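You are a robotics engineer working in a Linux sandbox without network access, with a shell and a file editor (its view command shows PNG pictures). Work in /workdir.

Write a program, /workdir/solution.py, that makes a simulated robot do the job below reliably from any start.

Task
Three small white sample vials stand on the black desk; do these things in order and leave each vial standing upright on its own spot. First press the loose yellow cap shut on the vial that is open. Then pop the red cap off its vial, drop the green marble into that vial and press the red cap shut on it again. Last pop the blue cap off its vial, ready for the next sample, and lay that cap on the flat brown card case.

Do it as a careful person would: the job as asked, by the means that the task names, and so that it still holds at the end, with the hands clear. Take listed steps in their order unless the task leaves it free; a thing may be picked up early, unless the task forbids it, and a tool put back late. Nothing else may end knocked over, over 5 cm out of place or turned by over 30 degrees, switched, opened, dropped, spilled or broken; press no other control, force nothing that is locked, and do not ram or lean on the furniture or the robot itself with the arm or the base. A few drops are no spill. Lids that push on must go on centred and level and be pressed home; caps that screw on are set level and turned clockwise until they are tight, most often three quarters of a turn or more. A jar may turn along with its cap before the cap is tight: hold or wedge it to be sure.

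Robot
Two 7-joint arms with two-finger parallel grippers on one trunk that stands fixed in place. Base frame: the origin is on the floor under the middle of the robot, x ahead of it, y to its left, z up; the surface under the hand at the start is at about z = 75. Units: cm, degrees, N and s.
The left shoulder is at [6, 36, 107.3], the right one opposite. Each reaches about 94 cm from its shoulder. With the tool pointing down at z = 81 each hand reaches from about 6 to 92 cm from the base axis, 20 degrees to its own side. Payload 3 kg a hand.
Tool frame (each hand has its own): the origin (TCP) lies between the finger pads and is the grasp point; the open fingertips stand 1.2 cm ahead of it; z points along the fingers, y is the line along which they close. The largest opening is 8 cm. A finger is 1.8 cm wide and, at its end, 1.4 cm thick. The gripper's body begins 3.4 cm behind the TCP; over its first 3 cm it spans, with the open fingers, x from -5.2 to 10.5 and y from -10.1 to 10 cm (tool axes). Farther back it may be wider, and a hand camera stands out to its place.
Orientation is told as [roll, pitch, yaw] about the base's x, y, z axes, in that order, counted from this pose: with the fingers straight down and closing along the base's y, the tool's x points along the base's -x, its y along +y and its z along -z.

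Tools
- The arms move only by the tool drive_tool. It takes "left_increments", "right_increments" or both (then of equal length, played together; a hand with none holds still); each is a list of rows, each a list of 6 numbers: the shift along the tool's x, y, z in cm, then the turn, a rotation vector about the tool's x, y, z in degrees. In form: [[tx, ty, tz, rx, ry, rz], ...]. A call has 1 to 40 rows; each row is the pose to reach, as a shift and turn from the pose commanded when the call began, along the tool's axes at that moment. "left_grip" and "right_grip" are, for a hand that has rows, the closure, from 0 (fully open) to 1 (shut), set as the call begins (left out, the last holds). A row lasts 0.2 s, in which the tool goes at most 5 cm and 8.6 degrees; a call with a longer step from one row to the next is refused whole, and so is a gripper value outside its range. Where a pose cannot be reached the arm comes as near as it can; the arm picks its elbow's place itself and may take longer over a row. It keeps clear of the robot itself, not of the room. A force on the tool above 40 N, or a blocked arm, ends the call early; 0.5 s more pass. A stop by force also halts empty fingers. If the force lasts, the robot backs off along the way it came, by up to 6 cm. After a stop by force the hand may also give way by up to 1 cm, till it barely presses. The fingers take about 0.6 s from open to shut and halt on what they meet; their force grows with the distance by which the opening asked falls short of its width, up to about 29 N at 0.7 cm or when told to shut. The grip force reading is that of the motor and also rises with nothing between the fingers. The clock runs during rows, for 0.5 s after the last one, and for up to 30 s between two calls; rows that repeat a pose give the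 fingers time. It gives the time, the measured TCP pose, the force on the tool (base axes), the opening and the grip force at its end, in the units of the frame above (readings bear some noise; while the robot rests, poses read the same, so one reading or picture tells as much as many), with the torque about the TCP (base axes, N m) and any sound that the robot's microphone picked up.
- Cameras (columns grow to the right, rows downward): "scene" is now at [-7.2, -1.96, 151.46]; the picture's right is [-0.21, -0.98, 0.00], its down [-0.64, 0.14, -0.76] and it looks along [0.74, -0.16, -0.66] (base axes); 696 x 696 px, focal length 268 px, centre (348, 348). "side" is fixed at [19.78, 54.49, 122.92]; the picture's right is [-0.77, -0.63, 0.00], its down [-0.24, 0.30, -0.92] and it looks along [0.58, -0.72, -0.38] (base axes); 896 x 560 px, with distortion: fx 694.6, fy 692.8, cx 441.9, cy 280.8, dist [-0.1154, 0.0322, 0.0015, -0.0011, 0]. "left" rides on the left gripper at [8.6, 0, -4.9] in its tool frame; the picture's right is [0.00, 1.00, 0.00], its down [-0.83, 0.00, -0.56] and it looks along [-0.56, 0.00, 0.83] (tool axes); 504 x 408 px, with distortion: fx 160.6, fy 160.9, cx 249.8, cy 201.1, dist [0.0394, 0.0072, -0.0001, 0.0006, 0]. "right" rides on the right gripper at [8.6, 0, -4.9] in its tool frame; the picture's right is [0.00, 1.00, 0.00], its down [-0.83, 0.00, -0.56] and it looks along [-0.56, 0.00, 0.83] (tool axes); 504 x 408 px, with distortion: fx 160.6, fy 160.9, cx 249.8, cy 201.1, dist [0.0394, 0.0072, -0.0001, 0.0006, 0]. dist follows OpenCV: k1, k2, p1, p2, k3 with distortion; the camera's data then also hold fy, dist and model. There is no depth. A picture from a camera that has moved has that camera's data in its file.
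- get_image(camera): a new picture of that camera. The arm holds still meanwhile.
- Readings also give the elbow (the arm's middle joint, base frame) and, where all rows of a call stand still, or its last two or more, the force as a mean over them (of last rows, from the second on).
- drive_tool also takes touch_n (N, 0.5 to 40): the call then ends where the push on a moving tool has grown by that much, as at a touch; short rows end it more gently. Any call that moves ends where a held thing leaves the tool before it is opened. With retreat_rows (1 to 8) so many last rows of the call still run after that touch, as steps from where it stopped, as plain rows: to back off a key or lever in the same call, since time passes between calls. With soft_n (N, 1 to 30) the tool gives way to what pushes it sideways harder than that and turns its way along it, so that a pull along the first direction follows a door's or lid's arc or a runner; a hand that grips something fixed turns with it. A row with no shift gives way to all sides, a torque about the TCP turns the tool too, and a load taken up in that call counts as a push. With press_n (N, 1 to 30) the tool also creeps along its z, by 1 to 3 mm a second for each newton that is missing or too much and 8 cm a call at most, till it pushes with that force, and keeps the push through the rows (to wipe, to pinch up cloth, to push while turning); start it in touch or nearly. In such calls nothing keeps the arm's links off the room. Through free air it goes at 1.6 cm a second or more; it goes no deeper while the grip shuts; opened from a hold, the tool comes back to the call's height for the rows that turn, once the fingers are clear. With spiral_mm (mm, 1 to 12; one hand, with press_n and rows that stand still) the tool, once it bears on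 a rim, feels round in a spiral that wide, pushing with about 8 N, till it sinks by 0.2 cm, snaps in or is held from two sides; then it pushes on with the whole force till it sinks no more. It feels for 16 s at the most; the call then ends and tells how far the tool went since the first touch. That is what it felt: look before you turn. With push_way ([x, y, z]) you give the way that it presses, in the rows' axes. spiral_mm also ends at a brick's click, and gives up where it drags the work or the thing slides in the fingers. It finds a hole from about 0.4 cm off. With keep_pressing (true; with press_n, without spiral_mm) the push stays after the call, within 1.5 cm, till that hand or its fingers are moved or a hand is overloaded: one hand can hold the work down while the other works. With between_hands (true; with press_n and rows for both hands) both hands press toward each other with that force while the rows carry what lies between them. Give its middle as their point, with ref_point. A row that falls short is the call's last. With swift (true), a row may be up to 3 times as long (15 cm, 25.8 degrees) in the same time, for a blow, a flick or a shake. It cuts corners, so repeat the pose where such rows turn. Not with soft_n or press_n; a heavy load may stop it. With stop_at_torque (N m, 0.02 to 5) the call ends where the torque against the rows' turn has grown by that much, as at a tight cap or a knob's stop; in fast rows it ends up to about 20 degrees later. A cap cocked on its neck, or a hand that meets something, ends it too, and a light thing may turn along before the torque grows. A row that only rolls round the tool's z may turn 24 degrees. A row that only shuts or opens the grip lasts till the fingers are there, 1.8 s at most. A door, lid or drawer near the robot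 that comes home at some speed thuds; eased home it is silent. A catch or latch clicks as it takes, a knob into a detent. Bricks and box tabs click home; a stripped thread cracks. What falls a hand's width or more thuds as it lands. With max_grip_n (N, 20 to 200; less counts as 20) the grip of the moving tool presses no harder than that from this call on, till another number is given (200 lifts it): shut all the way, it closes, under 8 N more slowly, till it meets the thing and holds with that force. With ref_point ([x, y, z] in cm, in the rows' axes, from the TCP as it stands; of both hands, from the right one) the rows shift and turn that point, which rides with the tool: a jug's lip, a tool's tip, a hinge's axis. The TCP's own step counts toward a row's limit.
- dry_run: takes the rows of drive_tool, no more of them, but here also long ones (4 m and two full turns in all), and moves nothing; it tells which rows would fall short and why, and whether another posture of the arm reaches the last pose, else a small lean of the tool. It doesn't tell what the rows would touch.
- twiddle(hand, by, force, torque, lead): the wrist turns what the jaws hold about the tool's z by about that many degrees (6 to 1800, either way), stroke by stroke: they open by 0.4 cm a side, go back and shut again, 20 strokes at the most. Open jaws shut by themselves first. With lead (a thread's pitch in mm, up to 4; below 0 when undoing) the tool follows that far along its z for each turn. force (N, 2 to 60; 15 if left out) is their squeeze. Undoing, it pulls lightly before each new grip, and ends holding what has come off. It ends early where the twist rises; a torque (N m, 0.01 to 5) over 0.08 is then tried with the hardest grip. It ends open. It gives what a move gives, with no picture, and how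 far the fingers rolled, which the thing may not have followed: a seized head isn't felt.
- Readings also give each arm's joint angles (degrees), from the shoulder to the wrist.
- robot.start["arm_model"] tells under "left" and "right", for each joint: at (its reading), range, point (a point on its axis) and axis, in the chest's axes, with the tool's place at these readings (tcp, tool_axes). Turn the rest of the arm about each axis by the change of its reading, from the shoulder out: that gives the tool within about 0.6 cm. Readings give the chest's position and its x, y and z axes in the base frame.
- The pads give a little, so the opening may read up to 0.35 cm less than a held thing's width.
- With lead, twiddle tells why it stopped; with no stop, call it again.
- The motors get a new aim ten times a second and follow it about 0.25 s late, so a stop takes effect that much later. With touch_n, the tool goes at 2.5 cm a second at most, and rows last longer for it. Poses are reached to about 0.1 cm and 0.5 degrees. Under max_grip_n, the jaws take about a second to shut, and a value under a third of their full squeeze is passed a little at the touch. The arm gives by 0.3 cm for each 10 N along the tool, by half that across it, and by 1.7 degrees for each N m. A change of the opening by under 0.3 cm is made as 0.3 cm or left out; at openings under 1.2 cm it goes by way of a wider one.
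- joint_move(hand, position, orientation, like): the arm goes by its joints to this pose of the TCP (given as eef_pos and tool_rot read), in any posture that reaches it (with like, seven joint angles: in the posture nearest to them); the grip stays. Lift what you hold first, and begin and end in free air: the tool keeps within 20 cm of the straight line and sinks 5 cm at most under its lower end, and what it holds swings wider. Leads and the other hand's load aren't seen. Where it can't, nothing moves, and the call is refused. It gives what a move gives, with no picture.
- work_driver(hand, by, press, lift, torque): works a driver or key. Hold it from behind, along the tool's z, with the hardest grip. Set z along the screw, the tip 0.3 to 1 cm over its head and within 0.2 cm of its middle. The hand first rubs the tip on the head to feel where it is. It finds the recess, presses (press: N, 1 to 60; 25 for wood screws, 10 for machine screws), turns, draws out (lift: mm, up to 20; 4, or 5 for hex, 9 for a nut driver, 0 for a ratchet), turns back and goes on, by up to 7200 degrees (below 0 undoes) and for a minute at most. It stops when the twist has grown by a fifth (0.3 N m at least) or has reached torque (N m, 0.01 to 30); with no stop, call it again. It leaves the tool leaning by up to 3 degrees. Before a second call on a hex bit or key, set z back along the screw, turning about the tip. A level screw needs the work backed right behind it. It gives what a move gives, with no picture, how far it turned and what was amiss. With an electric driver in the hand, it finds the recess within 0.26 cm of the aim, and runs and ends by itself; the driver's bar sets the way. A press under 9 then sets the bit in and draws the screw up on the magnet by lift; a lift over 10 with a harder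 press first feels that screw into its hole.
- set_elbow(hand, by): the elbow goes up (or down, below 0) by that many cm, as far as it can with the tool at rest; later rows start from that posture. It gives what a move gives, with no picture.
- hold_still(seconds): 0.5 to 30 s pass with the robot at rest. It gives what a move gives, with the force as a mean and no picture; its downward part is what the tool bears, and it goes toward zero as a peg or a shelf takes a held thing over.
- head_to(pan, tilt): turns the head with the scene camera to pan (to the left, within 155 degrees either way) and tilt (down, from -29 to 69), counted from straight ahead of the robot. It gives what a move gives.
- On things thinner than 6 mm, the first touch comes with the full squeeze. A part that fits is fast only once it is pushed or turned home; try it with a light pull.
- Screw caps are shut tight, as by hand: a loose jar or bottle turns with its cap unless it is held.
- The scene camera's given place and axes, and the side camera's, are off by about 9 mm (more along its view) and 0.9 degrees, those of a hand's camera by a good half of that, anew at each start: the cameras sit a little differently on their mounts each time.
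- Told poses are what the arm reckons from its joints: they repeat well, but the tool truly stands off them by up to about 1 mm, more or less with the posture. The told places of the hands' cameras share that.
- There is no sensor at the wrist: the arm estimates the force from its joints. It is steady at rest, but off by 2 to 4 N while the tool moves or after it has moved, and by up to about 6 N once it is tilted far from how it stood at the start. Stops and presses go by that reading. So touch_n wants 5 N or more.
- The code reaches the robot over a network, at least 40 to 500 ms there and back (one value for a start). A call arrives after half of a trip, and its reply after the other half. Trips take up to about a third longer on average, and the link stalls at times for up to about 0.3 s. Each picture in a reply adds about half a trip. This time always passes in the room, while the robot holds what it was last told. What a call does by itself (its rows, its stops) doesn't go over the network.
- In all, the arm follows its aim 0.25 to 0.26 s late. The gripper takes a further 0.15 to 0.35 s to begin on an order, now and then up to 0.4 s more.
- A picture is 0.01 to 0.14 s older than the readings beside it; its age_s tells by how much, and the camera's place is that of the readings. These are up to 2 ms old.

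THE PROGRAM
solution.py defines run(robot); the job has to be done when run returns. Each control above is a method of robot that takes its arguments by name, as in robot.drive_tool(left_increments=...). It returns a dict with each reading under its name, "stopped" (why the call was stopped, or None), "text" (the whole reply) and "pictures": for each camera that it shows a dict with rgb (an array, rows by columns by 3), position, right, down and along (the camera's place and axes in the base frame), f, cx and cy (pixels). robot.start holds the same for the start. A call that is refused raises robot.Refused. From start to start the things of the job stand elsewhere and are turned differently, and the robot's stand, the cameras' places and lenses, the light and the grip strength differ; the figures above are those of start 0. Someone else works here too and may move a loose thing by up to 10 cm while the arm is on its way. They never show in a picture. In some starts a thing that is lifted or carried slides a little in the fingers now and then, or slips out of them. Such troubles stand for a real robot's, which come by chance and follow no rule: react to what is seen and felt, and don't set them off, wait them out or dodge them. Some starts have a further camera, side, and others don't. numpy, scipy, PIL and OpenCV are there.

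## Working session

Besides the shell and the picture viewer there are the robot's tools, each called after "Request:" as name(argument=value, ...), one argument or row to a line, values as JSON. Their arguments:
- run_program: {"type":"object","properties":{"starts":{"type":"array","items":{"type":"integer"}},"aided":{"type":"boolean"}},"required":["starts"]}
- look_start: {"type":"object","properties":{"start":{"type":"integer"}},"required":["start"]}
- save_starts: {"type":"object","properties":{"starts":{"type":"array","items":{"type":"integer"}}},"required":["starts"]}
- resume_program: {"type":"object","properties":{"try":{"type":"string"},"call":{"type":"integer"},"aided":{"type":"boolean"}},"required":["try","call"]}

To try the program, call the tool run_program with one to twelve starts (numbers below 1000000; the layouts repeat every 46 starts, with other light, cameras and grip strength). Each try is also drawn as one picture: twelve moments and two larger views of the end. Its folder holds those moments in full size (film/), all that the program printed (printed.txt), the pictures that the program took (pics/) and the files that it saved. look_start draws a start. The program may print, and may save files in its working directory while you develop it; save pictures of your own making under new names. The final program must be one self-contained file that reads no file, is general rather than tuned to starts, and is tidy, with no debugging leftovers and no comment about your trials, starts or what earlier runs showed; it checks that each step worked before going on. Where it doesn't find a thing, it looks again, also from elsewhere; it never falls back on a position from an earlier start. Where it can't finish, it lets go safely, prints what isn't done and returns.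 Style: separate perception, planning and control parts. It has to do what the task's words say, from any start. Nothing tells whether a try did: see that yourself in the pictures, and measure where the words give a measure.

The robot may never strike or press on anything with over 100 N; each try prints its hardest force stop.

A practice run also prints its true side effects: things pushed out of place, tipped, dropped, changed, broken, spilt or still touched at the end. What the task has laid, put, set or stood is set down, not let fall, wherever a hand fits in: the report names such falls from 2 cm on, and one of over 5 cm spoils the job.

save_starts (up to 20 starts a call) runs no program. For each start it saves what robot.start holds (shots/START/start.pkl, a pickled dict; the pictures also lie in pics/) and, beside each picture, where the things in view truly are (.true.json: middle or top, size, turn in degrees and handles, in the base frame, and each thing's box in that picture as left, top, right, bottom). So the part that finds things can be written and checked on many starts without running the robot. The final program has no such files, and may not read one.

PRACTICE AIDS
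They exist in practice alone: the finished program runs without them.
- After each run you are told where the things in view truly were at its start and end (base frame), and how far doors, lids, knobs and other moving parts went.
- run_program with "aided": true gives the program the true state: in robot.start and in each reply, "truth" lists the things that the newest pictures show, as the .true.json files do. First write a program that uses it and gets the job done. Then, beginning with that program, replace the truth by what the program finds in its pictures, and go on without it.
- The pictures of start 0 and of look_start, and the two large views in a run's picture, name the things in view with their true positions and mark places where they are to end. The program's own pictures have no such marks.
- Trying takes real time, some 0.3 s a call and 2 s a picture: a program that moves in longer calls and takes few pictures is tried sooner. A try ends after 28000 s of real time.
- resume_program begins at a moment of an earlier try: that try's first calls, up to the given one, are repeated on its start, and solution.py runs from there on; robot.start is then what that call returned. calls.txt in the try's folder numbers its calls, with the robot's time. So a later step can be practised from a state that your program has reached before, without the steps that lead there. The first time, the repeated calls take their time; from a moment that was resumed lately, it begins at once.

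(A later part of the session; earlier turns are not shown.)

```bash
cd /workdir && cat src/p4_control.py src/p5_task.py
```

```text
# ======================================================================================
# Control
# ======================================================================================

class Driver:
    """Moves the arms, and keeps the latest readings and the pose that each hand was last told."""

    HOP = np.array([25.0, 25.0, 30.0, 30.0, 45.0, 45.0, 60.0])   # the most that each joint turns in one call
    GUARD = 12.0        # a push of so many N ends a careful move
    MOST_FORCE = 31.0   # a cap is not pressed or pulled on from here

    def __init__(self, robot, arms):
        self.robot, self.arms, self.readings = robot, arms, robot.start
        self.postures, self.aims, self.sounds = {}, {}, []
        self.note(robot.start, {hand: self.pose(hand) for hand in HANDS})

    def note(self, readings, aims):
        self.readings = readings
        self.sounds += [line for line in readings["text"].splitlines() if line.startswith("heard")]
        self.postures.update({hand: np.array(readings[f"{hand}_joint angles"]) for hand in HANDS})
        self.aims.update({hand: self.pose(hand) for hand in aims} if readings["stopped"] else aims)
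        if readings["stopped"]:
            raise Setback(f"a move was cut short ({readings['stopped']})")

    def pose(self, hand):
        rotation = Rotation.from_euler("xyz", self.readings[f"{hand}_tool_rot"], degrees=True).as_matrix()
        return Pose(np.array(self.readings[f"{hand}_eef_pos"]), rotation @ TOOL_DOWN)

    def lag(self, hand):
        """The way from where the hand is to where it was told to be."""
        return self.aims[hand].position - self.pose(hand).position

    def width(self, hand):
        return self.readings[f"{hand}_width"]

    def lifting_force(self, hand):
        return self.readings[f"{hand}_ft_force"][2]

    def heard(self, sound):
        return any(sound in line for line in self.sounds)

    def drive(self, paths, **options):
        """Take one or both hands through their lists of closely spaced poses."""
        for hand, path in paths.items():
            start = self.aims[hand]
            options[f"{hand}_increments"] = [
                np.concatenate([(pose.position - start.position) @ start.rotation,
                                Rotation.from_matrix(start.rotation.T @ pose.rotation).as_rotvec(degrees=True)]).tolist()
                for pose in path]
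        self.note(self.robot.drive_tool(**options), {hand: path[-1] for hand, path in paths.items()})

    def grip(self, hand, opening):
        if abs(opening - self.width(hand)) > 0.25:
            self.drive({hand: [self.aims[hand]] * 2}, **{f"{hand}_grip": 1 - opening / FULL_OPENING})

    def move(self, hand, *corners, step=1.5, **options):
        """Go in straight lines through the poses."""
        ends = zip([self.aims[hand], *corners], corners)
        self.drive({hand: [pose for start, end in ends for pose in between(start, end, step, 4.0)]}, **options)

    def ease(self, hand, goal, may_touch=False):
        """Go straight to a pose, slowly and ready to stop at a touch."""
        try:
            if np.linalg.norm(goal.position - self.aims[hand].position) > 0.05:
                self.move(hand, goal, step=0.45, touch_n=self.GUARD)
        except Setback:
            if not may_touch:
                raise
        if np.linalg.norm(self.lag(hand)) > 0.4 + 0.4 * may_touch or "leant on" in self.readings["text"]:
            raise Setback(f"the {hand} arm is hindered")

    def travel(self, goal, postures):
        """Go through free air to a stance, in hops short enough to stay on the planned way."""
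        hand, hops = goal.hand, []
        for start, end in zip([self.postures[hand]] + postures, postures):
            count = int(np.ceil((np.abs(end - start) / self.HOP).max() - 0.05))
            hops += list(np.linspace(start, end, count + 1)[1:])
        stops = [(self.arms[hand].pose(joints), joints) for joints in hops[:-1]] + [(goal.pose, goal.joints)]
        for pose, joints in stops:
            self.hop(Stance(hand, pose, joints))

    def hop(self, stance):
        angles = Rotation.from_matrix(stance.pose.rotation @ TOOL_DOWN).as_euler("xyz", degrees=True)
        try:
            readings = self.robot.joint_move(hand=stance.hand, position=stance.pose.position.tolist(),
                                             orientation=angles.tolist(), like=stance.joints.tolist())
        except self.robot.Refused as refusal:
            raise Setback(f"the {stance.hand} arm cannot go there ({refusal})") from refusal
        self.note(readings, {stance.hand: stance.pose})

    def glide(self, stances):
        """Go slowly through closely spaced stances, putting the elbow right whenever it has wandered."""
        hand = stances[0].hand
        for indices in np.array_split(np.arange(len(stances)), len(stances) // 16 + 1):
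            self.drive({hand: [stances[index].pose for index in indices]})
            if np.abs(self.postures[hand] - stances[indices[-1]].joints).max() > 8:
                self.hop(stances[indices[-1]])

    def strain(self, steps, sound, play):
        """Shift hands up or down step by step, each on its line, until the sound is heard; then let the force off.

        It ends unheard at the greatest force, or when a hand has gone further than the play. Tells if it was heard.
        """
        starts = {hand: self.aims[hand] for hand in steps}
        idle = {hand: self.lifting_force(hand) for hand in steps}
        for _ in range(24):
            gone = {hand: self.pose(hand).position - starts[hand].position for hand in steps}
            if self.heard(sound) or any(abs(self.lifting_force(hand) - idle[hand]) > self.MOST_FORCE
                                        or abs(gone[hand][2]) > play for hand in steps):
                break
            self.drive({hand: [shifted(self.aims[hand], step * UP - 0.6 * gone[hand] * LEVEL)]
                        for hand, step in steps.items()})
        self.drive({hand: [shifted(start, (self.pose(hand).position - start.position) * UP)] * 2
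                    for hand, start in starts.items()})
        return self.heard(sound)

    def press_until_snap(self, hand):
        return self.strain({hand: -0.2}, "snap", play=0.9)

    def pull_until_pop(self, holder, puller):
        """Draw the cap up while the holder keeps the vial down on the desk."""
        self.sounds.clear()
        return self.strain({holder: -0.16, puller: 0.16}, "pop", play=1.0)




# ======================================================================================
# The job
# ======================================================================================

Step = namedtuple("Step", "words needs done action")


class Job:
    """The steps of the job, each checked and, after a setback, tried afresh."""

    ATTEMPTS = 6
    SURVEY = [(110, 0, 33), (180, -15, 33), (260, 0, 33), (0, 30, 37)]    # swing, lean and height of the views
    TALL_LOOKS = [(0, 15, 42), (90, 15, 42)]
    CLOSE_LOOKS = [(0, 30, 19), (180, 15, 19)]

    def __init__(self, robot):
        self.arms = {hand: Arm(robot.start, hand) for hand in HANDS}
        self.driver = Driver(robot, self.arms)
        self.eyes = Eyes(robot)
        self.scene, self.loads = self.eyes.scene, self.eyes.scene.loads
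        self.planner = Planner(self.arms, self.scene, self.driver.postures)
        self.ways_out = {}     # for each hand in a tight place, in the order they went in, the poses to leave by
        self.inspected = False

    # ---- getting about ----

    def go(self, stance):
        hand = stance.hand
        stances = self.loads[hand] and self.planner.ferry(self.driver.aims[hand], stance, self.driver.width(hand))
        if stances:
            self.driver.glide(stances)
        else:
            self.driver.travel(stance, self.planner.route(stance, self.driver.width(hand)))

    def parked(self, hand):
        return np.linalg.norm(self.planner.parking(hand).pose.position - self.driver.aims[hand].position) < 2

    def park(self, hand):
        if not self.parked(hand):
            self.go(self.planner.parking(hand))

    def back_out(self, hand):
        """Leave a tight place the way the hand came."""
        if hand in self.ways_out:
            self.driver.move(hand, *reversed(self.ways_out.pop(hand)))

    # ---- looking ----

    def look(self, hand):
        """Update the scene from the hand's camera; tells what was seen."""
        return self.eyes.look(hand, self.driver.aims[hand])

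    def look_from(self, hand, target, view):
        """Look at a point of the desk from a view, if the hand can get there."""
        try:
            stance = self.planner.viewpoint(hand, np.append(target[:2], self.scene.desk), *view)
            self.park(other(hand))
            self.go(stance)
        except Setback as setback:
            print(f"A view is left out: {setback}.")
        else:
            self.look(hand)

    def survey(self):
        """Look over the desk from high up with both hands, to find the things and gauge the cameras."""
        self.eyes.glance()
        for hand, view in itertools.product(HANDS, self.SURVEY):
            self.look_from(hand, self.scene.middle(), view)
        self.eyes.map_tall_things()
        for view in self.TALL_LOOKS * bool(len(self.scene.tall)):
            target = self.scene.tall.mean(axis=0)
            self.look_from(min(HANDS, key=lambda hand: np.linalg.norm(self.arms[hand].shoulder - target)), target, view)
        self.eyes.map_tall_things()
        self.scene.homes = dict(self.scene.places)

    def find(self, name):
        """Make sure of a thing's place, looking from close by and then from all round if it has gone."""
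        hands, middle = sorted(HANDS, key=self.parked), self.scene.middle()
        nearby = itertools.product(hands, [self.scene.last_places.get(name, middle)], self.CLOSE_LOOKS)
        for hand, target, view in [*nearby, *itertools.product(hands[::-1], [middle], self.SURVEY)]:
            if name not in self.scene.places:
                self.look_from(hand, target, view)
        if name not in self.scene.places:
            raise Setback(f"the {name} is nowhere to be seen")

    def drift(self, hand, name, planned):
        """Look at a thing and tell how far it is from where it was planned for, which must be little."""
        if name not in self.look(hand):
            self.scene.forget(name)
            raise Setback(f"the {name} is not where it was")
        shift = self.scene.places[name] - planned
        if np.linalg.norm(shift) > 0.8:
            raise Setback(f"the {name} has moved")
        return shift

    # ---- handling ----

    def approach(self, grip, name, standoffs):
        """Bring the open fingers round a thing by way of the standoffs, looking at it before each stage."""
        hand, planned = grip.hand, self.scene.places[name]
        self.driver.grip(hand, opening_for(name))
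        self.go(self.planner.nearby(grip, standoffs[0]))
        for standoff in standoffs[1:] + [0.0, 0.0]:
            self.ways_out.setdefault(hand, []).append(self.driver.aims[hand])
            self.driver.ease(hand, shifted(grip.pose, self.drift(hand, name, planned) + standoff))

    def holds(self, hand, name):
        return abs(self.driver.width(hand) + 0.15 - 2 * shape_of(name).radius) < 0.2

    def clasp(self, hand, name):
        self.driver.grip(hand, 0.0)
        if not self.holds(hand, name):
            raise Setback(f"the fingers have no good hold of the {name}")

    def take_up(self, hand, name, pose):
        """Note that the thing that was gripped at this pose now rides with the hand."""
        centre = (self.scene.places[name] - pose.position) @ pose.rotation
        self.loads[hand] = Load(name, centre * [1, 0, 1], level_lean(lean_of(pose.rotation), self.scene.yaws.get(name)))
        self.scene.forget(name)
        self.ways_out[hand] = [shifted(pose, LIFT * UP)]

    def load_place(self, hand):
        return self.driver.aims[hand].position + self.driver.aims[hand].rotation @ self.loads[hand].centre

    def let_go(self, hand):
        """Open the fingers and leave; tells what the hand's camera sees then."""
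        name = self.loads[hand].name
        self.scene.last_places[name] = self.load_place(hand)
        self.driver.grip(hand, opening_for(name))
        self.loads[hand] = None
        self.back_out(hand)
        return self.look(hand)

    def pick(self, name, goals, level=False):
        """Lift a thing with the hand that suits it and the goals; tells which hand."""
        grip, axis = self.planner.pick(name, goals, level), self.scene.yaws.get(name)
        self.park(other(grip.hand))
        self.approach(grip, name, [HOVER * UP, 2.0 * UP])
        if not same_axis(axis, self.scene.yaws.get(name)):
            raise Setback(f"the {name} does not lie as it seemed to")
        self.clasp(grip.hand, name)
        self.take_up(grip.hand, name, self.driver.aims[grip.hand])
        self.back_out(grip.hand)
        return grip.hand

    def carry(self, hand, target, plan, gap):
        """Bring the load down to a gap over the goal that plan chooses on the target thing, or till it touches."""
        planned = self.scene.places.get(target)
        stance, goal = plan()
        rotation = stance.pose.rotation
        above, peek = delivery_detours(rotation)
        self.go(self.planner.nearby(stance, peek))
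        if target:
            goal = goal + self.drift(hand, target, planned)
        down = resting_pose(self.loads[hand], goal, rotation)
        self.ways_out[hand] = [shifted(down, peek), shifted(down, above)]
        self.driver.move(hand, shifted(down, above), step=0.8)
        self.driver.sounds.clear()
        self.driver.ease(hand, shifted(down, 0.8 * UP))
        self.look(hand)
        self.driver.ease(hand, shifted(resting_pose(self.loads[hand], goal, rotation), gap * UP), may_touch=True)
        if not self.holds(hand, self.loads[hand].name):
            raise Setback(f"the {self.loads[hand].name} has slipped")

    def carry_to_vial(self, name, vial, gap):
        """Pick up a thing and hold it at a gap over the mouth of a vial; tells with which hand."""
        level = name != "marble"
        hand = self.pick(name, [self.scene.top(vial)], level)
        self.carry(hand, vial, lambda: self.planner.put(
            hand, self.loads[hand], self.scene.top(vial)[None], np.zeros(1), level), gap)
        return hand

    def set_down(self, hand, on_card=False):
        """Lay the load on the card case, or on a free spot of the desk nearby."""
        spots = self.planner.card_spots() if on_card else self.planner.free_spots(self.driver.aims[hand].position)
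        self.carry(hand, "card" if on_card else None, lambda: self.planner.put(hand, self.loads[hand], *spots), 0.05)
        self.let_go(hand)

    def lay_flat(self, name):
        """Lay a cap down that stands on its edge."""
        self.set_down(self.pick(name, self.planner.free_spots(self.scene.places[name])[0][:3]))

    # ---- the steps ----

    def close_vial(self, colour):
        cap = f"{colour} cap"
        if cap in self.scene.yaws:
            return self.lay_flat(cap)
        hand = self.carry_to_vial(cap, f"{colour} vial", 0.2)
        if not self.driver.press_until_snap(hand):
            raise Setback(f"the {cap} did not snap shut")
        self.scene.seat_cap(colour)
        self.let_go(hand)

    def open_vial(self, colour, onto_card=False):
        vial, cap = f"{colour} vial", f"{colour} cap"
        hold, pull = self.planner.pop(colour)
        retreat = -BACK_OFF * ahead_of(hold.pose.rotation)
        self.park(hold.hand)
        self.approach(pull, cap, [HOVER * UP, 2.0 * UP])
        self.approach(hold, cap, [retreat + HOVER * UP, retreat])
        self.clasp(hold.hand, vial)
        self.clasp(pull.hand, cap)
        gripped = self.driver.aims[pull.hand]
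        if not self.driver.pull_until_pop(hold.hand, pull.hand):
            raise Setback(f"the {cap} did not come off")
        self.scene.shut.remove(colour)
        self.take_up(pull.hand, cap, gripped)
        self.driver.grip(hold.hand, opening_for(vial))
        self.back_out(hold.hand)
        self.park(hold.hand)
        self.back_out(pull.hand)
        self.set_down(pull.hand, onto_card and self.reaches_card(pull.hand))

    def reaches_card(self, hand):
        try:
            return "card" in self.scene.places and self.planner.put(hand, self.loads[hand], *self.planner.card_spots())
        except Setback:
            return False

    def drop_marble(self):
        self.let_go(self.carry_to_vial("marble", "red vial", 0.1))

    def lay_on_card(self, name):
        if name in self.scene.yaws:
            return self.lay_flat(name)
        spots, penalties = self.planner.card_spots()
        nearest = [min(spots, key=lambda spot: np.linalg.norm(spot - arm.shoulder)) for arm in self.arms.values()]
        self.set_down(self.pick(name, [spots[penalties.argmin()]] + nearest), on_card=True)

    def inspect(self):
        """Find the vials afresh, each by its cap or its mouth, which show where they should only if it is upright."""
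        tops = [f"{colour} cap" if colour in self.scene.shut else f"{colour} vial" for colour in COLOURS]
        for name in tops:
            self.scene.forget(name)
        for name in tops:
            self.find(name)
        self.inspected = True

    def steps(self):
        scene = self.scene
        return [
            Step("find the things on the desk", [], lambda: bool(scene.homes), self.survey),
            Step("press the yellow cap shut", ["yellow cap", "yellow vial"],
                 lambda: "yellow" in scene.shut, lambda: self.close_vial("yellow")),
            Step("pop the red cap off", ["marble", "red cap"],
                 lambda: "red" not in scene.shut, lambda: self.open_vial("red")),
            Step("drop the marble into the red cap's vial", ["red vial", "red cap", "marble"],
                 lambda: scene.in_vial("marble", "red vial"), self.drop_marble),
            Step("press the red cap shut", ["red cap", "red vial"],
                 lambda: "red" in scene.shut, lambda: self.close_vial("red")),
            Step("pop the blue cap off", ["blue cap"],
                 lambda: "blue" not in scene.shut, lambda: self.open_vial("blue", onto_card=True)),
            Step("lay the blue cap on the card case", ["card", "blue cap"],
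                 lambda: scene.on_card("blue cap"), lambda: self.lay_on_card("blue cap")),
            Step("see that the vials stand upright", [], lambda: self.inspected, self.inspect),
            Step("take the hands clear", [], lambda: all(map(self.parked, HANDS)), self.park_both),
        ]

    def park_both(self):
        for hand in HANDS:
            self.park(hand)

    # ---- setbacks ----

    def recover(self):
        """After a setback: let go of what is not carried, leave the tight places and put down what is."""
        for hand in reversed(list(self.ways_out)):
            self.free_fingers(hand)
            self.back_out(hand)
        for hand in HANDS:
            self.free_fingers(hand)
            if self.loads[hand]:
                self.park(other(hand))
                self.set_down(hand)
            elif not self.parked(hand):
                self.look(hand)

    def free_fingers(self, hand):
        if self.loads[hand] and self.driver.width(hand) < 0.5:
            self.scene.last_places[self.loads[hand].name] = self.load_place(hand)
            self.loads[hand] = None
        if not self.loads[hand] and self.driver.width(hand) < 3.4:
            self.driver.grip(hand, opening_for("vial"))

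    @staticmethod
    def attempt(action):
        """Run an action; a setback is reported, not raised."""
        try:
            action()
            return True
        except Setback as setback:
            print(f"Setback: {setback}.")
            return False

    def perform(self, step):
        for name in step.needs:
            self.find(name)
        if not step.done():
            step.action()

    def achieve(self, step):
        for _ in range(self.ATTEMPTS):
            if not step.done() and not self.attempt(lambda: self.perform(step)):
                self.planner.shunned += self.driver.aims.values()
                any(self.attempt(self.recover) for _ in range(3))
        return step.done()

    def run(self):
        steps = self.steps()
        for index, step in enumerate(steps):
            if not self.achieve(step):
                self.attempt(self.park_both)
                print("Not done: " + "; ".join(left.words for left in steps[index:-1]) + ".")
                return
        print("The job is done.")


def run(robot):
    Job(robot).run()
```

```bash
cd /workdir; cat src/trace.py; cat replay.py; cat mocks.sh; ls
```

```text
# DEV trace
import pickle as _pickle, inspect as _inspect, time as _time
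class _Spy:
    def __init__(s, r):
        s.r = r; s.start = r.start; s.Refused = r.Refused; s.f = open('trace.txt', 'w'); s.n = 0; s.looks = 0; s.truth = None; s.true = {}; s.errs = {}
        if type(r).__name__ != 'Mock': _pickle.dump(dict(r.start), open('start.pkl', 'wb'))
    def __getattr__(s, name):
        def call(**k):
            s.n += 1
            where = '/'.join(f.function for f in _inspect.stack()[1:11][::-1] if f.function not in ('<lambda>', 'attempt', 'achieve', 'run', 'drive', '<genexpr>', '<listcomp>', 'perform', 'hop', 'carry_to_vial'))
            try: r = getattr(s.r, name)(**k)
            except s.Refused as e: print(s.n, where, 'REFUSED', e, file=s.f, flush=True); raise
            if name == 'get_image':
                print(s.n, where, 'image', s.looks, k['camera'], file=s.f, flush=True); s.image = r; s.where = where; return r
            hs = [h for h in HANDS if h + '_increments' in k or k.get('hand') == h]
            if name == 'drive_tool' and len(hs) == 1: k['like'] = 0
            extra = [l for l in r['text'].split('\n') if l and not l.startswith(('t:', 'left_', 'right_', 'chest', 'head pan', 'stops so far')) and 'joints allow' not in l]
            print(s.n, r['t'], where, *[(h[0], r[h + '_eef_pos'], r[h + '_ft_force'], r[h + '_width'], r[h + '_grip_force']) for h in hs],
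                  *([np.round(np.array(r[hs[0] + '_joint angles']) - k['like']).astype(int)] if 'like' in k else []), *extra, file=s.f, flush=True)
            for l in extra:
                if not l.startswith('heard: pop') and not l.startswith('heard: snap'): print('call', s.n, where, l[:130])
            s.last = r
            return r
        return call
def _named(spy, job, truth):
    from scipy.optimize import linear_sum_assignment
    got = {}; sc = job.scene; ref = {**sc.last_places, **sc.places, **{l.name: job.load_place(h) for h, l in sc.loads.items() if l}}
    for kind, word in (('vial', 'sample vial'), ('cap', 'sample vial lid')):
        L = [np.array(t['centre']) for t in truth if t['name'] == word]; N = [f'{c} {kind}' for c in COLOURS]
        if L:
            C = np.array([[np.linalg.norm(ref[n] - l) ** .5 if n in ref else 3 for n in N] for l in L])
            for i, j in zip(*linear_sum_assignment(C)): got[N[j]] = L[i]
    for t in truth:
        if t['name'] in ('marble', 'card case'): got[t['name'].split()[0]] = np.array(t['centre'])
    return got
def run(robot):
    t = _time.process_time(); spy = _Spy(robot); PLANS.clear(); job = Job(spy); look = job.look
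    def spied(hand):
        sc = job.scene; load = sc.loads[hand]; before = dict(sc.places); mapped = bool(sc.homes)
        seen = look(hand); r = spy.image
        if 'pictures' in r:
            got = _named(spy, job, r['truth']) if 'truth' in r else {}
            _pickle.dump(dict(hand=hand, pose=tuple(job.driver.aims[hand]), width=job.driver.width(hand), load=load and tuple(load), picture=r['pictures'][hand], truth=r.get('truth', []),
                              got=got, shut=set(sc.shut), mapped=mapped, where=spy.where, est=dict(sc.places), yaws=dict(sc.yaws), seen=seen, before=before), open(f'look{spy.looks:03d}.pkl', 'wb'))
            notes = [f'{n} moved to {sc.places[n].round(1)}' for n in seen if mapped and n in before and np.linalg.norm(before[n] - sc.places[n]) > 1]
            notes += [f'{n} off {(sc.places[n] - got[n]).round(1)}' for n in seen if mapped and n in got and np.linalg.norm(got[n] - sc.places[n]) > (1 if n == 'card' else .6)]
            notes += [f'{n} on edge {sc.yaws[n]}' for n in seen if n in sc.yaws and n != 'card']
            if load and np.linalg.norm(sc.loads[hand].centre - load.centre) > .25: notes.append(f'{load.name} slid {(sc.loads[hand].centre - load.centre).round(2)}')
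            print('   ', *[f"{n} {sc.places[n].round(2)}" for n in sorted(seen)], *([f'load {sc.loads[hand].centre.round(2)}'] if load else []), file=spy.f, flush=True)
            if notes: print('look', spy.looks, '; '.join(notes))
        spy.looks += 1
        return seen
    job.look = spied; job.run()
    print('; '.join(PLANS)); print('calls', spy.n, 'robot time', spy.last['t'], 'cpu %.0f' % (_time.process_time() - t))
def _describe(st):
    return f"{st.hand[0]}({azimuth_of(ahead_of(st.pose.rotation)):.0f},{lean_of(st.pose.rotation):.0f})"
PLANS = []
def _wrap(name):
    f = getattr(Planner, name)
    def g(self, *a, **k):
        r = f(self, *a, **k)
        if name == 'ferry': PLANS.append('h%.0f' % (np.median([s.pose.position[2] for s in r]) - 76.5) if r else 'NOFERRY')
        else: PLANS.append(name + ' ' + ' '.join(_describe(x) for x in ([r] if isinstance(r, Stance) else r) if isinstance(x, Stance)))
        return r
    setattr(Planner, name, g)
for _n in ('pick', 'put', 'pop', 'ferry'): _wrap(_n)
"""replay.py runglob.. : recorded looks through Eyes, against truth"""
import sys,time,os
os.environ['OMP_NUM_THREADS']='1'; os.environ['OPENBLAS_NUM_THREADS']='1'
src=''.join(open('/workdir/src/'+f).read() for f in ('p0_head.py','p1_body.py','p2_vision.py','p2_scene.py','p2_percept.py','p3_plan.py'))
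exec(compile(src,'cat.py','exec')); open('/workdir/v/cat.py','w').write(src)
from dat import *
cv2.setNumThreads(1); np.set_printoptions(suppress=True,precision=2,linewidth=200)
class R: pass
def runs(args): return [x for a in args for x in sorted(glob.glob('runs/'+a))]
def steps(r,upto=999):
    """yields (i, record, eyes) just before each look is digested; the caller digests"""
    L=looks(r); rob=R(); rob.start=pickle.load(open(r+'/start.pkl','rb')) if glob.glob(r+'/start.pkl') else start(startnum(r)); e=Eyes(rob); sc=e.scene
    e.glance(); prev={}
    for i,d in enumerate(L[:upto]):
        if d.get('mapped',i>=8) and not sc.homes: e.map_tall_things(); sc.homes=dict(sc.places)
        h=d['hand']
        for c in COLOURS:
            if c in d['shut'] and c not in sc.shut: sc.seat_cap(c); sc.loads[h]=None
            if c not in d['shut'] and c in sc.shut: sc.shut.remove(c)
        if d['load'] and not sc.loads[h]:
            ld=Load(*d['load']); sc.loads[h]=ld; sc.forget(ld.name)
        if not d['load']:
            for k in HANDS:
                if sc.loads[k]: sc.last_places[sc.loads[k].name]=lastload; sc.loads[k]=None
        else: lastload=d['pose'][0]+d['pose'][1]@d['load'][1]
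        if 'inspect' in d.get('where',''):
            for n in prev:
                if n not in d['before']: sc.forget(n)
        prev=d.get('est',{})
        yield i,d,e
def upto(r,k):
    for i,d,e in steps(r):
        if i==k: return d,e
        e.digest(d['hand'],Pose(*d['pose']),d['picture'])
def replay(r,verbose=False):
    t0=time.process_time(); true={}; errs={}; log=[]; was=None; surveyed=False
    for i,d,e in steps(r,60):
        sc=e.scene; h=d['hand']; pose=Pose(*d['pose']); true.update(d['got']); msg=''
        if sc.homes and not surveyed:
            surveyed=True; bad={n:np.linalg.norm(sc.places[n]-true[n]) if n in sc.places else 99 for n in true}
            msg+=''.join(' SURVEY %s %.2f'%(n,v) for n,v in bad.items() if v>(.6 if n=='card' else .35))
        seen=e.digest(h,pose,d['picture']); w=d.get('where','')
        cands=[n for n in true if not(sc.loads[h] and sc.loads[h].name==n) and not('vial' in n and n.split()[0] in sc.shut)]
        tg=min(cands,key=lambda n:np.linalg.norm((true[n]-pose.position)*LEVEL)) if 'approach' in w or 'let_go' in w else None
        if 'let_go' in w and was: tg=was[0]
        if 'carry/drift' in w: tg='card' if 'set_down' in w else 'red vial' if d['load'][0]=='marble' else d['load'][0].split()[0]+' vial'
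        if tg:
            if tg in seen:
                er=np.linalg.norm(sc.places[tg]-true[tg]); errs.setdefault(tg.split()[-1],[]).append(er)
                if er>(.22 if tg!='card' else .6): msg+=f' target {tg} err {(sc.places[tg]-true[tg]).round(2)}'
            else: msg+=f' MISSED {tg} ({w.split("/spied")[0]})'
        if sc.loads[h] and sc.loads[h].name in d['got']:
            v=pose.position+pose.rotation@sc.loads[h].centre-d['got'][sc.loads[h].name]; errs.setdefault('load',[]).append(np.linalg.norm(v[:2]))
            if np.linalg.norm(v[:2])>.22: msg+=f' load err {v.round(2)}'
        for n in seen:
            if n in d['got'] and sc.homes and np.linalg.norm(sc.places[n]-true[n])>(.6 if n!='card' else 1): msg+=f' OFF {n} {(sc.places[n]-true[n]).round(1)}'
            if n in HUES and n in sc.yaws: msg+=f' EDGE {n} {sc.yaws[n]}'
        was=d['load']
        if verbose: msg+=' '+str(sorted(seen))
        if msg: log.append(f'  {i}{h[0]}{msg}')
    return '\n'.join([r[5:]+' cpu %.0f '%(time.process_time()-t0)+' '.join('%s %.2f/%.2f'%(k,np.mean(v),np.max(v)) for k,v in errs.items())]+log[:12])
if __name__=='__main__':
    import multiprocessing as mp
    for s in mp.Pool(2).imap(replay,runs(sys.argv[1:])): print(s,flush=True)
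#!/bin/bash
cd /workdir; ./build.sh stub sol_stub.py; a=(); b=(); i=0
for n in "$@"; do if (( i++ % 2 )); then b+=($n); else a+=($n); fi; done
export OMP_NUM_THREADS=1 OPENBLAS_NUM_THREADS=1
python mock.py sol_stub "${a[@]}" > /tmp/m1 2>&1 &  python mock.py sol_stub "${b[@]}" > /tmp/m2 2>&1; wait; cat /tmp/m1 /tmp/m2 | uniq -c | cut -c7- | grep -v "job is done"
__pycache__
base.py
build.sh
crop.py
dat.py
devx.py
e1.py
e10.py
e2.py
e3.py
e4.py
e5.py
e6.py
e7.py
e8.py
e9.py
geo.py
lk.py
mock.py
mocks.sh
moved.py
orth.py
ov.py
pics
pv.py
replay.py
runs
sheet.py
shots
sol_stub.py
solution.py
src
src_bak1
src_bak2
srch.py
srch2.py
start0
t12.py
t13.py
t14.py
t_body.py
t_far.py
tab.py
tm2.py
tmap.py
v
why.py
why2.py
```

```bash
cd /workdir && cat t14.py; cat t12.py; cat mock.py; cat dat.py; ls runs; cat why.py why2.py lk.py
```

```text
from t_far import *
m,j=setup(13); P=j.planner; sc=j.scene; sc.places.pop('red cap'); sc.places['yellow cap']=sc.places['yellow vial']+[0,0,2.45]
foot=sc.places['marble']-[0,0,.8]; ob=P.obstacles('marble')[len(sc.tall):]
def swivel(a,G,q,t):
    for k in range(60):
        tool,pts,ax=a.forward(q); e=np.hstack([G.position-tool.position,20*Rot.from_matrix(G.rotation@tool.rotation.transpose(0,2,1)).as_rotvec()])
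        J=np.concatenate([np.cross(ax,tool.position[:,None]-pts),20*ax],2); d=np.zeros_like(q); d[:,2]=np.radians(np.clip(t-q[:,2],-4,4))*(k<45)
        q=np.clip(q+np.degrees(d+(J@np.linalg.solve(J.transpose(0,2,1)@J+.2*np.eye(6),(e-np.einsum('nji,nj->ni',J,d))[...,None]))[...,0]),a.low+3,a.high-3)
    return q,np.linalg.norm(e,axis=1)
for h in S.HANDS:
    a=P.arms[h]; sw,l,o=S.combinations(np.arange(-30,31,3.),np.arange(28,56,3.),[0,.3,.6]); G=S.pinch(foot,P.bearing(h,foot)+sw,l,o); q0,_=a.solve(G)
    for t in (-60,-30,0,30,60):
        q,miss=swivel(a,G,q0,t); L=a.links(q); gt=(srch.sdf(m.big[:1],L)-a.LINK_RADII); gs=(np.linalg.norm(L[:,:,None]-ob[:,:3],axis=-1)-ob[:,3]-a.LINK_RADII[:,None]).min((1,2)); st=a.slack(q)[0]
        for oo in (0,.3,.6):
            score=np.where((miss<.1)&(o==oo),np.minimum(np.minimum(gs,gt.min(1)),6*st),-9); i=score.argmax()
            if score[i]>-9: print(h,t,oo,'sw',sw[i],'lean',l[i],'small %.2f tall %.2f (%d) stretch %.2f'%(gs[i],gt[i].min(),gt[i].argmin(),st[i]),q[i].round())
from t_far import *
m,j=setup(int(sys.argv[2])); P=j.planner; sc=j.scene; sc.places['yellow cap']=sc.places['yellow vial']+[0,0,2.45]; print(sc.places['card'],sc.yaws)
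vial,cap='red vial','red cap'; mouth,ob=sc.top(vial),P.obstacles(vial,cap); F=np.arange(-180,180,10.); B=S.hand_boxes(4.6)
print('facing    ',' '.join('%4d'%f for f in F))
for h in S.HANDS:
  for l in (46,52,58):
    G=S.Pose(mouth-.6*S.heading(F)+(2.7-4)*S.UP,S.attitude(F,F*0+l)); rt=-5*S.heading(F)
    print(h[0],'hold',l,' ',' '.join('%4.0f'%min(c,999) if np.isfinite(c) else '   .' for c in P.rate(h,G,[rt/2,rt,rt+S.UP*6.5],B,ob)[0]))
  for l in (58,64,70):
    print(h[0],'pull',l,' ',' '.join('%4.0f'%min(c,999) if np.isfinite(c) else '   .' for c in P.rate(h,S.pinch(mouth,F,F*0+l),[S.UP*6.5],B,ob)[0]))
for hl in (40,46,52,58):
  for pl in (58,64,70,76,82):
    print(hl,pl,[round(float(P.hand_gap(S.Pose(mouth-.6*S.heading(0.)+(2.7-4)*S.UP,S.attitude(0.,np.array(hl*1.))),S.Pose(*[x[0] for x in S.pinch(mouth,np.array([180.+k]),np.array([pl*1.]))]))),1) for k in (0,10,20,30,40,50,60)])
"""offline mock robot: python mock.py module start... ; checks clearances against true furniture"""
import sys, pickle, importlib, numpy as np, os, time
from scipy.spatial.transform import Rotation as Rot
from tab import things
import srch
S=importlib.import_module(sys.argv[1])
class Refused(Exception): pass
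class Mock:
    Refused=Refused
    def __init__(s,n,rng=None):
        st=pickle.load(open(f'/workdir/shots/{n}/start.pkl','rb')); T=things(n)
        tab=[t for t in T if t['name']=='tablet'][0]; s.tab=tab; off=np.array(tab['centre'][:2])-[50.1,-26.8]; o=np.r_[off,0]
        s.big,s.desk=srch.env(off)
        s.p={'red vial':np.array([75,9.9,77])+o,'blue vial':np.array([67.5,1.8,77])+o,'yellow vial':np.array([66.5,-8.5,77])+o,'yellow cap':np.array([75,-8.5,75.45])+o}
        for c in('red','blue'): s.p[c+' cap']=s.p[c+' vial']+[0,0,2.45]
        s.p['marble']=np.array([t for t in T if t['name']=='marble'][0]['centre']); card=[t for t in T if t['name']=='card case'][0]; s.card=np.array(card['centre']); s.yaw=card['yaw']
        if rng is not None:
            u=np.array([.7071,.7071,0]); v=np.array([.7071,-.7071,0])
            def spot(r,z):
                while True:
                    p=np.array([rng.uniform(62,92),rng.uniform(-20,22),z]); q=p-o
                    if not(41.2+r+2<q@v<64 and q@u<78-r): continue
                    if min(np.hypot(p[0]-6,p[1]-y) for y in(36,-36))>89: continue
                    if min(np.linalg.norm((p-c)[:2]) for c in s.p.values())>r+2.5 and np.linalg.norm((p-tab['centre'])[:2])>19+r: return p
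            s.p.pop('marble'); s.card=spot(5.5,75.6); s.yaw=rng.uniform(-180,180)
            while True:
                m=spot(1,75.8)
                if np.linalg.norm(m-s.card)>7.5: break
            s.p['marble']=m
        s.arms={h:S.Arm(st,h) for h in S.HANDS}; s.q={h:np.array(st[h+'_joint angles']) for h in S.HANDS}
        s.cmd={h:s.arms[h].pose(s.q[h]) for h in S.HANDS}; s.act=dict(s.cmd); s.w={h:8. for h in S.HANDS}; s.held={h:None for h in S.HANDS}
        s.shut={'red','blue'}; s.t=0; s.F={h:0 for h in S.HANDS}; s.sound=''; s.worst={}; s.notes=[]
        s.start=dict(st,**s.reply()); s.start['truth']=s.truth(); s.shell=S.box_edges(S.hand_boxes(4.),1.2); s.palm=S.box_edges(S.PALM,1.2)
    def truth(s):
        return [dict(name='marble' if n=='marble' else 'sample vial' if 'vial' in n else 'sample vial lid',centre=list(p)) for n,p in s.p.items()]+[dict(name='card case',centre=list(s.card),yaw=s.yaw),s.tab]
    def reply(s):
        r=dict(stopped=None,text=s.sound,t=round(s.t,1)); s.sound=''
        for h in S.HANDS:
            r.update({h+'_eef_pos':s.act[h].position.round(2).tolist(),h+'_tool_rot':Rot.from_matrix(s.act[h].rotation@S.TOOL_DOWN).as_euler('xyz',degrees=True).tolist(),h+'_width':s.w[h],h+'_ft_force':[0,0,round(s.F[h],1)],h+'_grip_force':0,h+'_joint angles':s.q[h].tolist()})
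        return r
    def check(s,h,Q):
        import inspect
        a=s.arms[h]; P=a.forward(Q)[0]; L=a.links(Q); H=s.shell@P.rotation.transpose(0,2,1)+P.position[:,None]
        where=[f.function for f in inspect.stack() if f.function in('survey','close_vial','open_vial','drop_marble','lay_on_card','park','recover','set_down','go','inspect','find')]
        for n,B in(('tablet',s.big[:2]),('helmet',s.big[2:3]),('monitor',s.big[3:])):
            f=(lambda X:np.linalg.norm(X-B[0][0]+[0,0,5.4],axis=-1)-12.2) if n=='helmet' else (lambda X:srch.sdf(B,X))
            g=min(f(H).min(),(f(L)-a.LINK_RADII).min())
            if g<s.worst.get(n,[99])[0]: s.worst[n]=(round(float(g),1),h[0],'/'.join(where[::-1]),round(s.t,1))
    def exact(s,h,pose,q):
        a=s.arms[h]; tool,pts,ax=a.forward(q); e=np.r_[pose.position-tool.position[0],20*Rot.from_matrix(pose.rotation@tool.rotation[0].T).as_rotvec()]
        J=np.hstack([np.cross(ax[0],tool.position[0]-pts[0]),20*ax[0]]).T
        return np.clip(q+np.degrees(J.T@np.linalg.solve(J@J.T+.3*np.eye(6),e)),a.low,a.high),[np.linalg.norm(e)]
    def carry(s,h):
        if s.held[h]: n,c=s.held[h]; s.p[n]=s.act[h].position+s.act[h].rotation@c
    def joint_move(s,hand,position,orientation,like):
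        pose=S.Pose(np.array(position),Rot.from_euler('xyz',orientation,degrees=True).as_matrix()@S.TOOL_DOWN)
        q=np.array(like)[None]
        for _ in range(4): q,miss=s.exact(hand,pose,q)
        if miss[0]>0.3: raise Refused(f'unreachable {miss}')
        s.check(hand,np.linspace(s.q[hand],q[0],8)); s.t+=1+np.abs(q[0]-s.q[hand]).max()/40; s.q[hand]=q[0]; s.cmd[hand]=s.act[hand]=pose; s.carry(hand); return s.reply()
    def drive_tool(s,**k):
        for h in S.HANDS:
            if h+'_increments' not in k: continue
            rows=np.array(k[h+'_increments']); assert len(rows)<=40; c=s.cmd[h]; s.t+=.5+.2*len(rows); Q=[]
            for r in rows:
                pose=S.Pose(c.position+c.rotation@r[:3],c.rotation@S.turn(r[3:]))
                q,miss=s.arms[h].refine(S.Pose(pose.position[None],pose.rotation[None]),s.q[h][None],4); s.q[h]=q[0]; Q.append(q[0])
            if miss[0]>0.2: s.notes.append(f'miss {miss[0]:.1f}')
            s.check(h,np.array(Q)); s.cmd[h]=s.act[h]=pose; s.F[h]=0
            if h+'_grip' in k:
                w=8*(1-k[h+'_grip']); s.w[h]=w
                if w<0.1:
                    n=min(s.p,key=lambda n:np.linalg.norm(s.p[n]-pose.position+[0,0,.9]))
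                    if np.linalg.norm(s.p[n]-pose.position)<1.5: s.w[h]=2*S.shape_of(n).radius-.15; s.held[h]=(n,(s.p[n]-pose.position)@pose.rotation) if 'vial' not in n else None
                elif s.held[h]:
                    n=s.held[h][0]; s.held[h]=None
                    if n=='marble' and np.linalg.norm((s.p[n]-s.p['red vial'])[:2])<.4: s.p[n]=s.p['red vial']-[0,0,.8]
            if s.held[h] and 'cap' in s.held[h][0]:
                n,c=s.held[h]; col=n.split()[0]; d=pose.position+pose.rotation@c-s.p[col+' vial']-[0,0,2.45]
                if np.linalg.norm(d[:2])<.4 and (d[2]<0 or col in s.shut):
                    s.F[h]=-20*d[2]; s.act[h]=S.shifted(pose,[0,0,-d[2]])
                    if col in s.shut and d[2]>.8: s.shut.remove(col); s.sound='heard: pop'; s.F[h]=0; s.act[h]=pose
                    elif col not in s.shut and d[2]<-.9: s.shut.add(col); s.sound='heard: snap'
            s.carry(h)
        return s.reply()
    def get_image(s,camera): s.t+=.2; return dict(truth=s.truth())
if __name__=='__main__':
    os.makedirs(f'/tmp/mock{os.getpid()}',exist_ok=True)
    for a in sys.argv[2:]:
        n=int(a); os.chdir('/workdir'); m=Mock(n%30,np.random.default_rng(n) if n>=100 else None); os.chdir(f'/tmp/mock{os.getpid()}')
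        print('---',n,'marble',m.p['marble'].round(1),'card',m.card.round(1))
        S.run(m); print('   ',m.worst,m.notes,flush=True)
import pickle,glob,json,numpy as np,cv2
RUNS=sorted(glob.glob('runs/011_start0')+glob.glob('runs/012_start*'))
def looks(r): return [pickle.load(open(f,'rb')) for f in sorted(glob.glob(r+'/look*.pkl'))]
def startnum(r): return int(r.split('start')[-1])
def start(n): return pickle.load(open(f'shots/{n}/start.pkl','rb'))
def proj(p,X):
    R=np.array([p['right'],p['down'],p['along']]); c=(np.atleast_2d(X)-p['position'])@R.T
    K=np.array([[p['f'],0,p['cx']],[0,p.get('fy',p['f']),p['cy']],[0,0,1]])
    return cv2.projectPoints(c,np.zeros(3),np.zeros(3),K,np.array(p.get('dist',[0]*5),float))[0][:,0],c[:,2]
003_start0
004_start0
005_start0
006_start25
007_start0
008_start0
009_start0
010_start18
011_start0
012_start1
012_start2
012_start3
012_start4
012_start5
012_start7
013_start6
013_start7
013_start8
013_start9
014_start10
014_start11
014_start12
014_start13
014_start14
014_start15
014_start16
014_start17
014_start18
014_start19
014_start20
014_start21
from replay import *
for a in sys.argv[1:]:
    r,k,name=a.split(':'); name=name.replace('_',' '); d,e=upto(runs([r])[0],int(k)); h=d['hand']; v=View(h,d['picture'],e.mounts[h])
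    print(a,'expected',e.scene.places.get(name),'true',d['got'].get(name),'cam',v.camera.position,'mount',e.mounts[h])
    for f in sorted(e.findings(v,name),key=lambda f:-f.merit)[:4]: print('   ',f.centre,'%.2f'%f.merit,f.yaw)
from replay import *
ims=[]
for a in sys.argv[1:]:
    r,k,name=a.split(':'); name=name.replace('_',' '); d=looks(runs([r])[0])[int(k)]; h=d['hand']
    f=f'/tmp/m_{r}_{h}.npy'
    if not os.path.exists(f): np.save(f,upto(runs([r])[0],int(k))[1].mounts[h])
    v=View(h,d['picture'],np.load(f)); true=d['got'][name]; c=v.project(true); S=6; o=np.round(c-40).astype(int)
    im=cv2.resize(np.pad(d['picture']['rgb'],((99,99),(99,99),(0,0)))[o[1]+99:o[1]+179,o[0]+99:o[0]+179],None,fx=S,fy=S,interpolation=cv2.INTER_NEAREST).copy()
    P=lambda p:np.round((p-o+.5)*S).astype(np.int32)
    for ex in patches(v,HUES[name]):
        if np.linalg.norm(patch_centre(ex)-c)>30: continue
        N2=np.roll(np.arange(36),1); poly=np.array([np.linalg.solve(NORMALS[[i,j]],ex[[i,j]]) for i,j in zip(range(36),N2)])
        cv2.polylines(im,[P(poly)],True,(0,255,0),1)
        hgt=75.45 if true[2]<76 else true[2]; fd=fit_outline(v,ex,OUTLINES[name.split()[-1]],hgt); print(a,fd.centre-true,'%.2f'%fd.merit)
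        cv2.polylines(im,[cv2.convexHull(P(v.project(fd.centre+OUTLINES[name.split()[-1]])))],True,(0,255,255),1)
    ims.append(im)
while len(ims)%3: ims.append(ims[0]*0)
cv2.imwrite('v/a.png',np.vstack([np.hstack(ims[i:i+3]) for i in range(0,len(ims),3)])[...,::-1])
import pickle,sys,numpy as np,cv2
# lk.py out cols scale gamma run:idx ...
out,cols,scale,gamma=sys.argv[1],int(sys.argv[2]),float(sys.argv[3]),float(sys.argv[4])
ims=[]
import glob
for a in sys.argv[5:]:
    r,ii=a.split(':')
    r=glob.glob(f'runs/{r}')[0]
    L=[]
    for p in ii.split(','):
        L+= list(range(int(p.split('-')[0]),int(p.split('-')[1])+1)) if '-' in p else [int(p)]
    for i in L:
        d=pickle.load(open(f'{r}/look{i:03d}.pkl','rb'))
        im=(255*(d['picture']['rgb']/255.)**gamma).astype(np.uint8)
        im=cv2.resize(im,None,fx=scale,fy=scale,interpolation=cv2.INTER_AREA if scale<1 else cv2.INTER_CUBIC)
        cv2.putText(im,f'{r[5:]} {i} {d["hand"][0]}',(3,12),0,.42,(255,255,0),1)
        ims.append(im)
while len(ims)%cols: ims.append(ims[0]*0)
cv2.imwrite(out,np.vstack([np.hstack(ims[i:i+cols]) for i in range(0,len(ims),cols)])[...,::-1])
```

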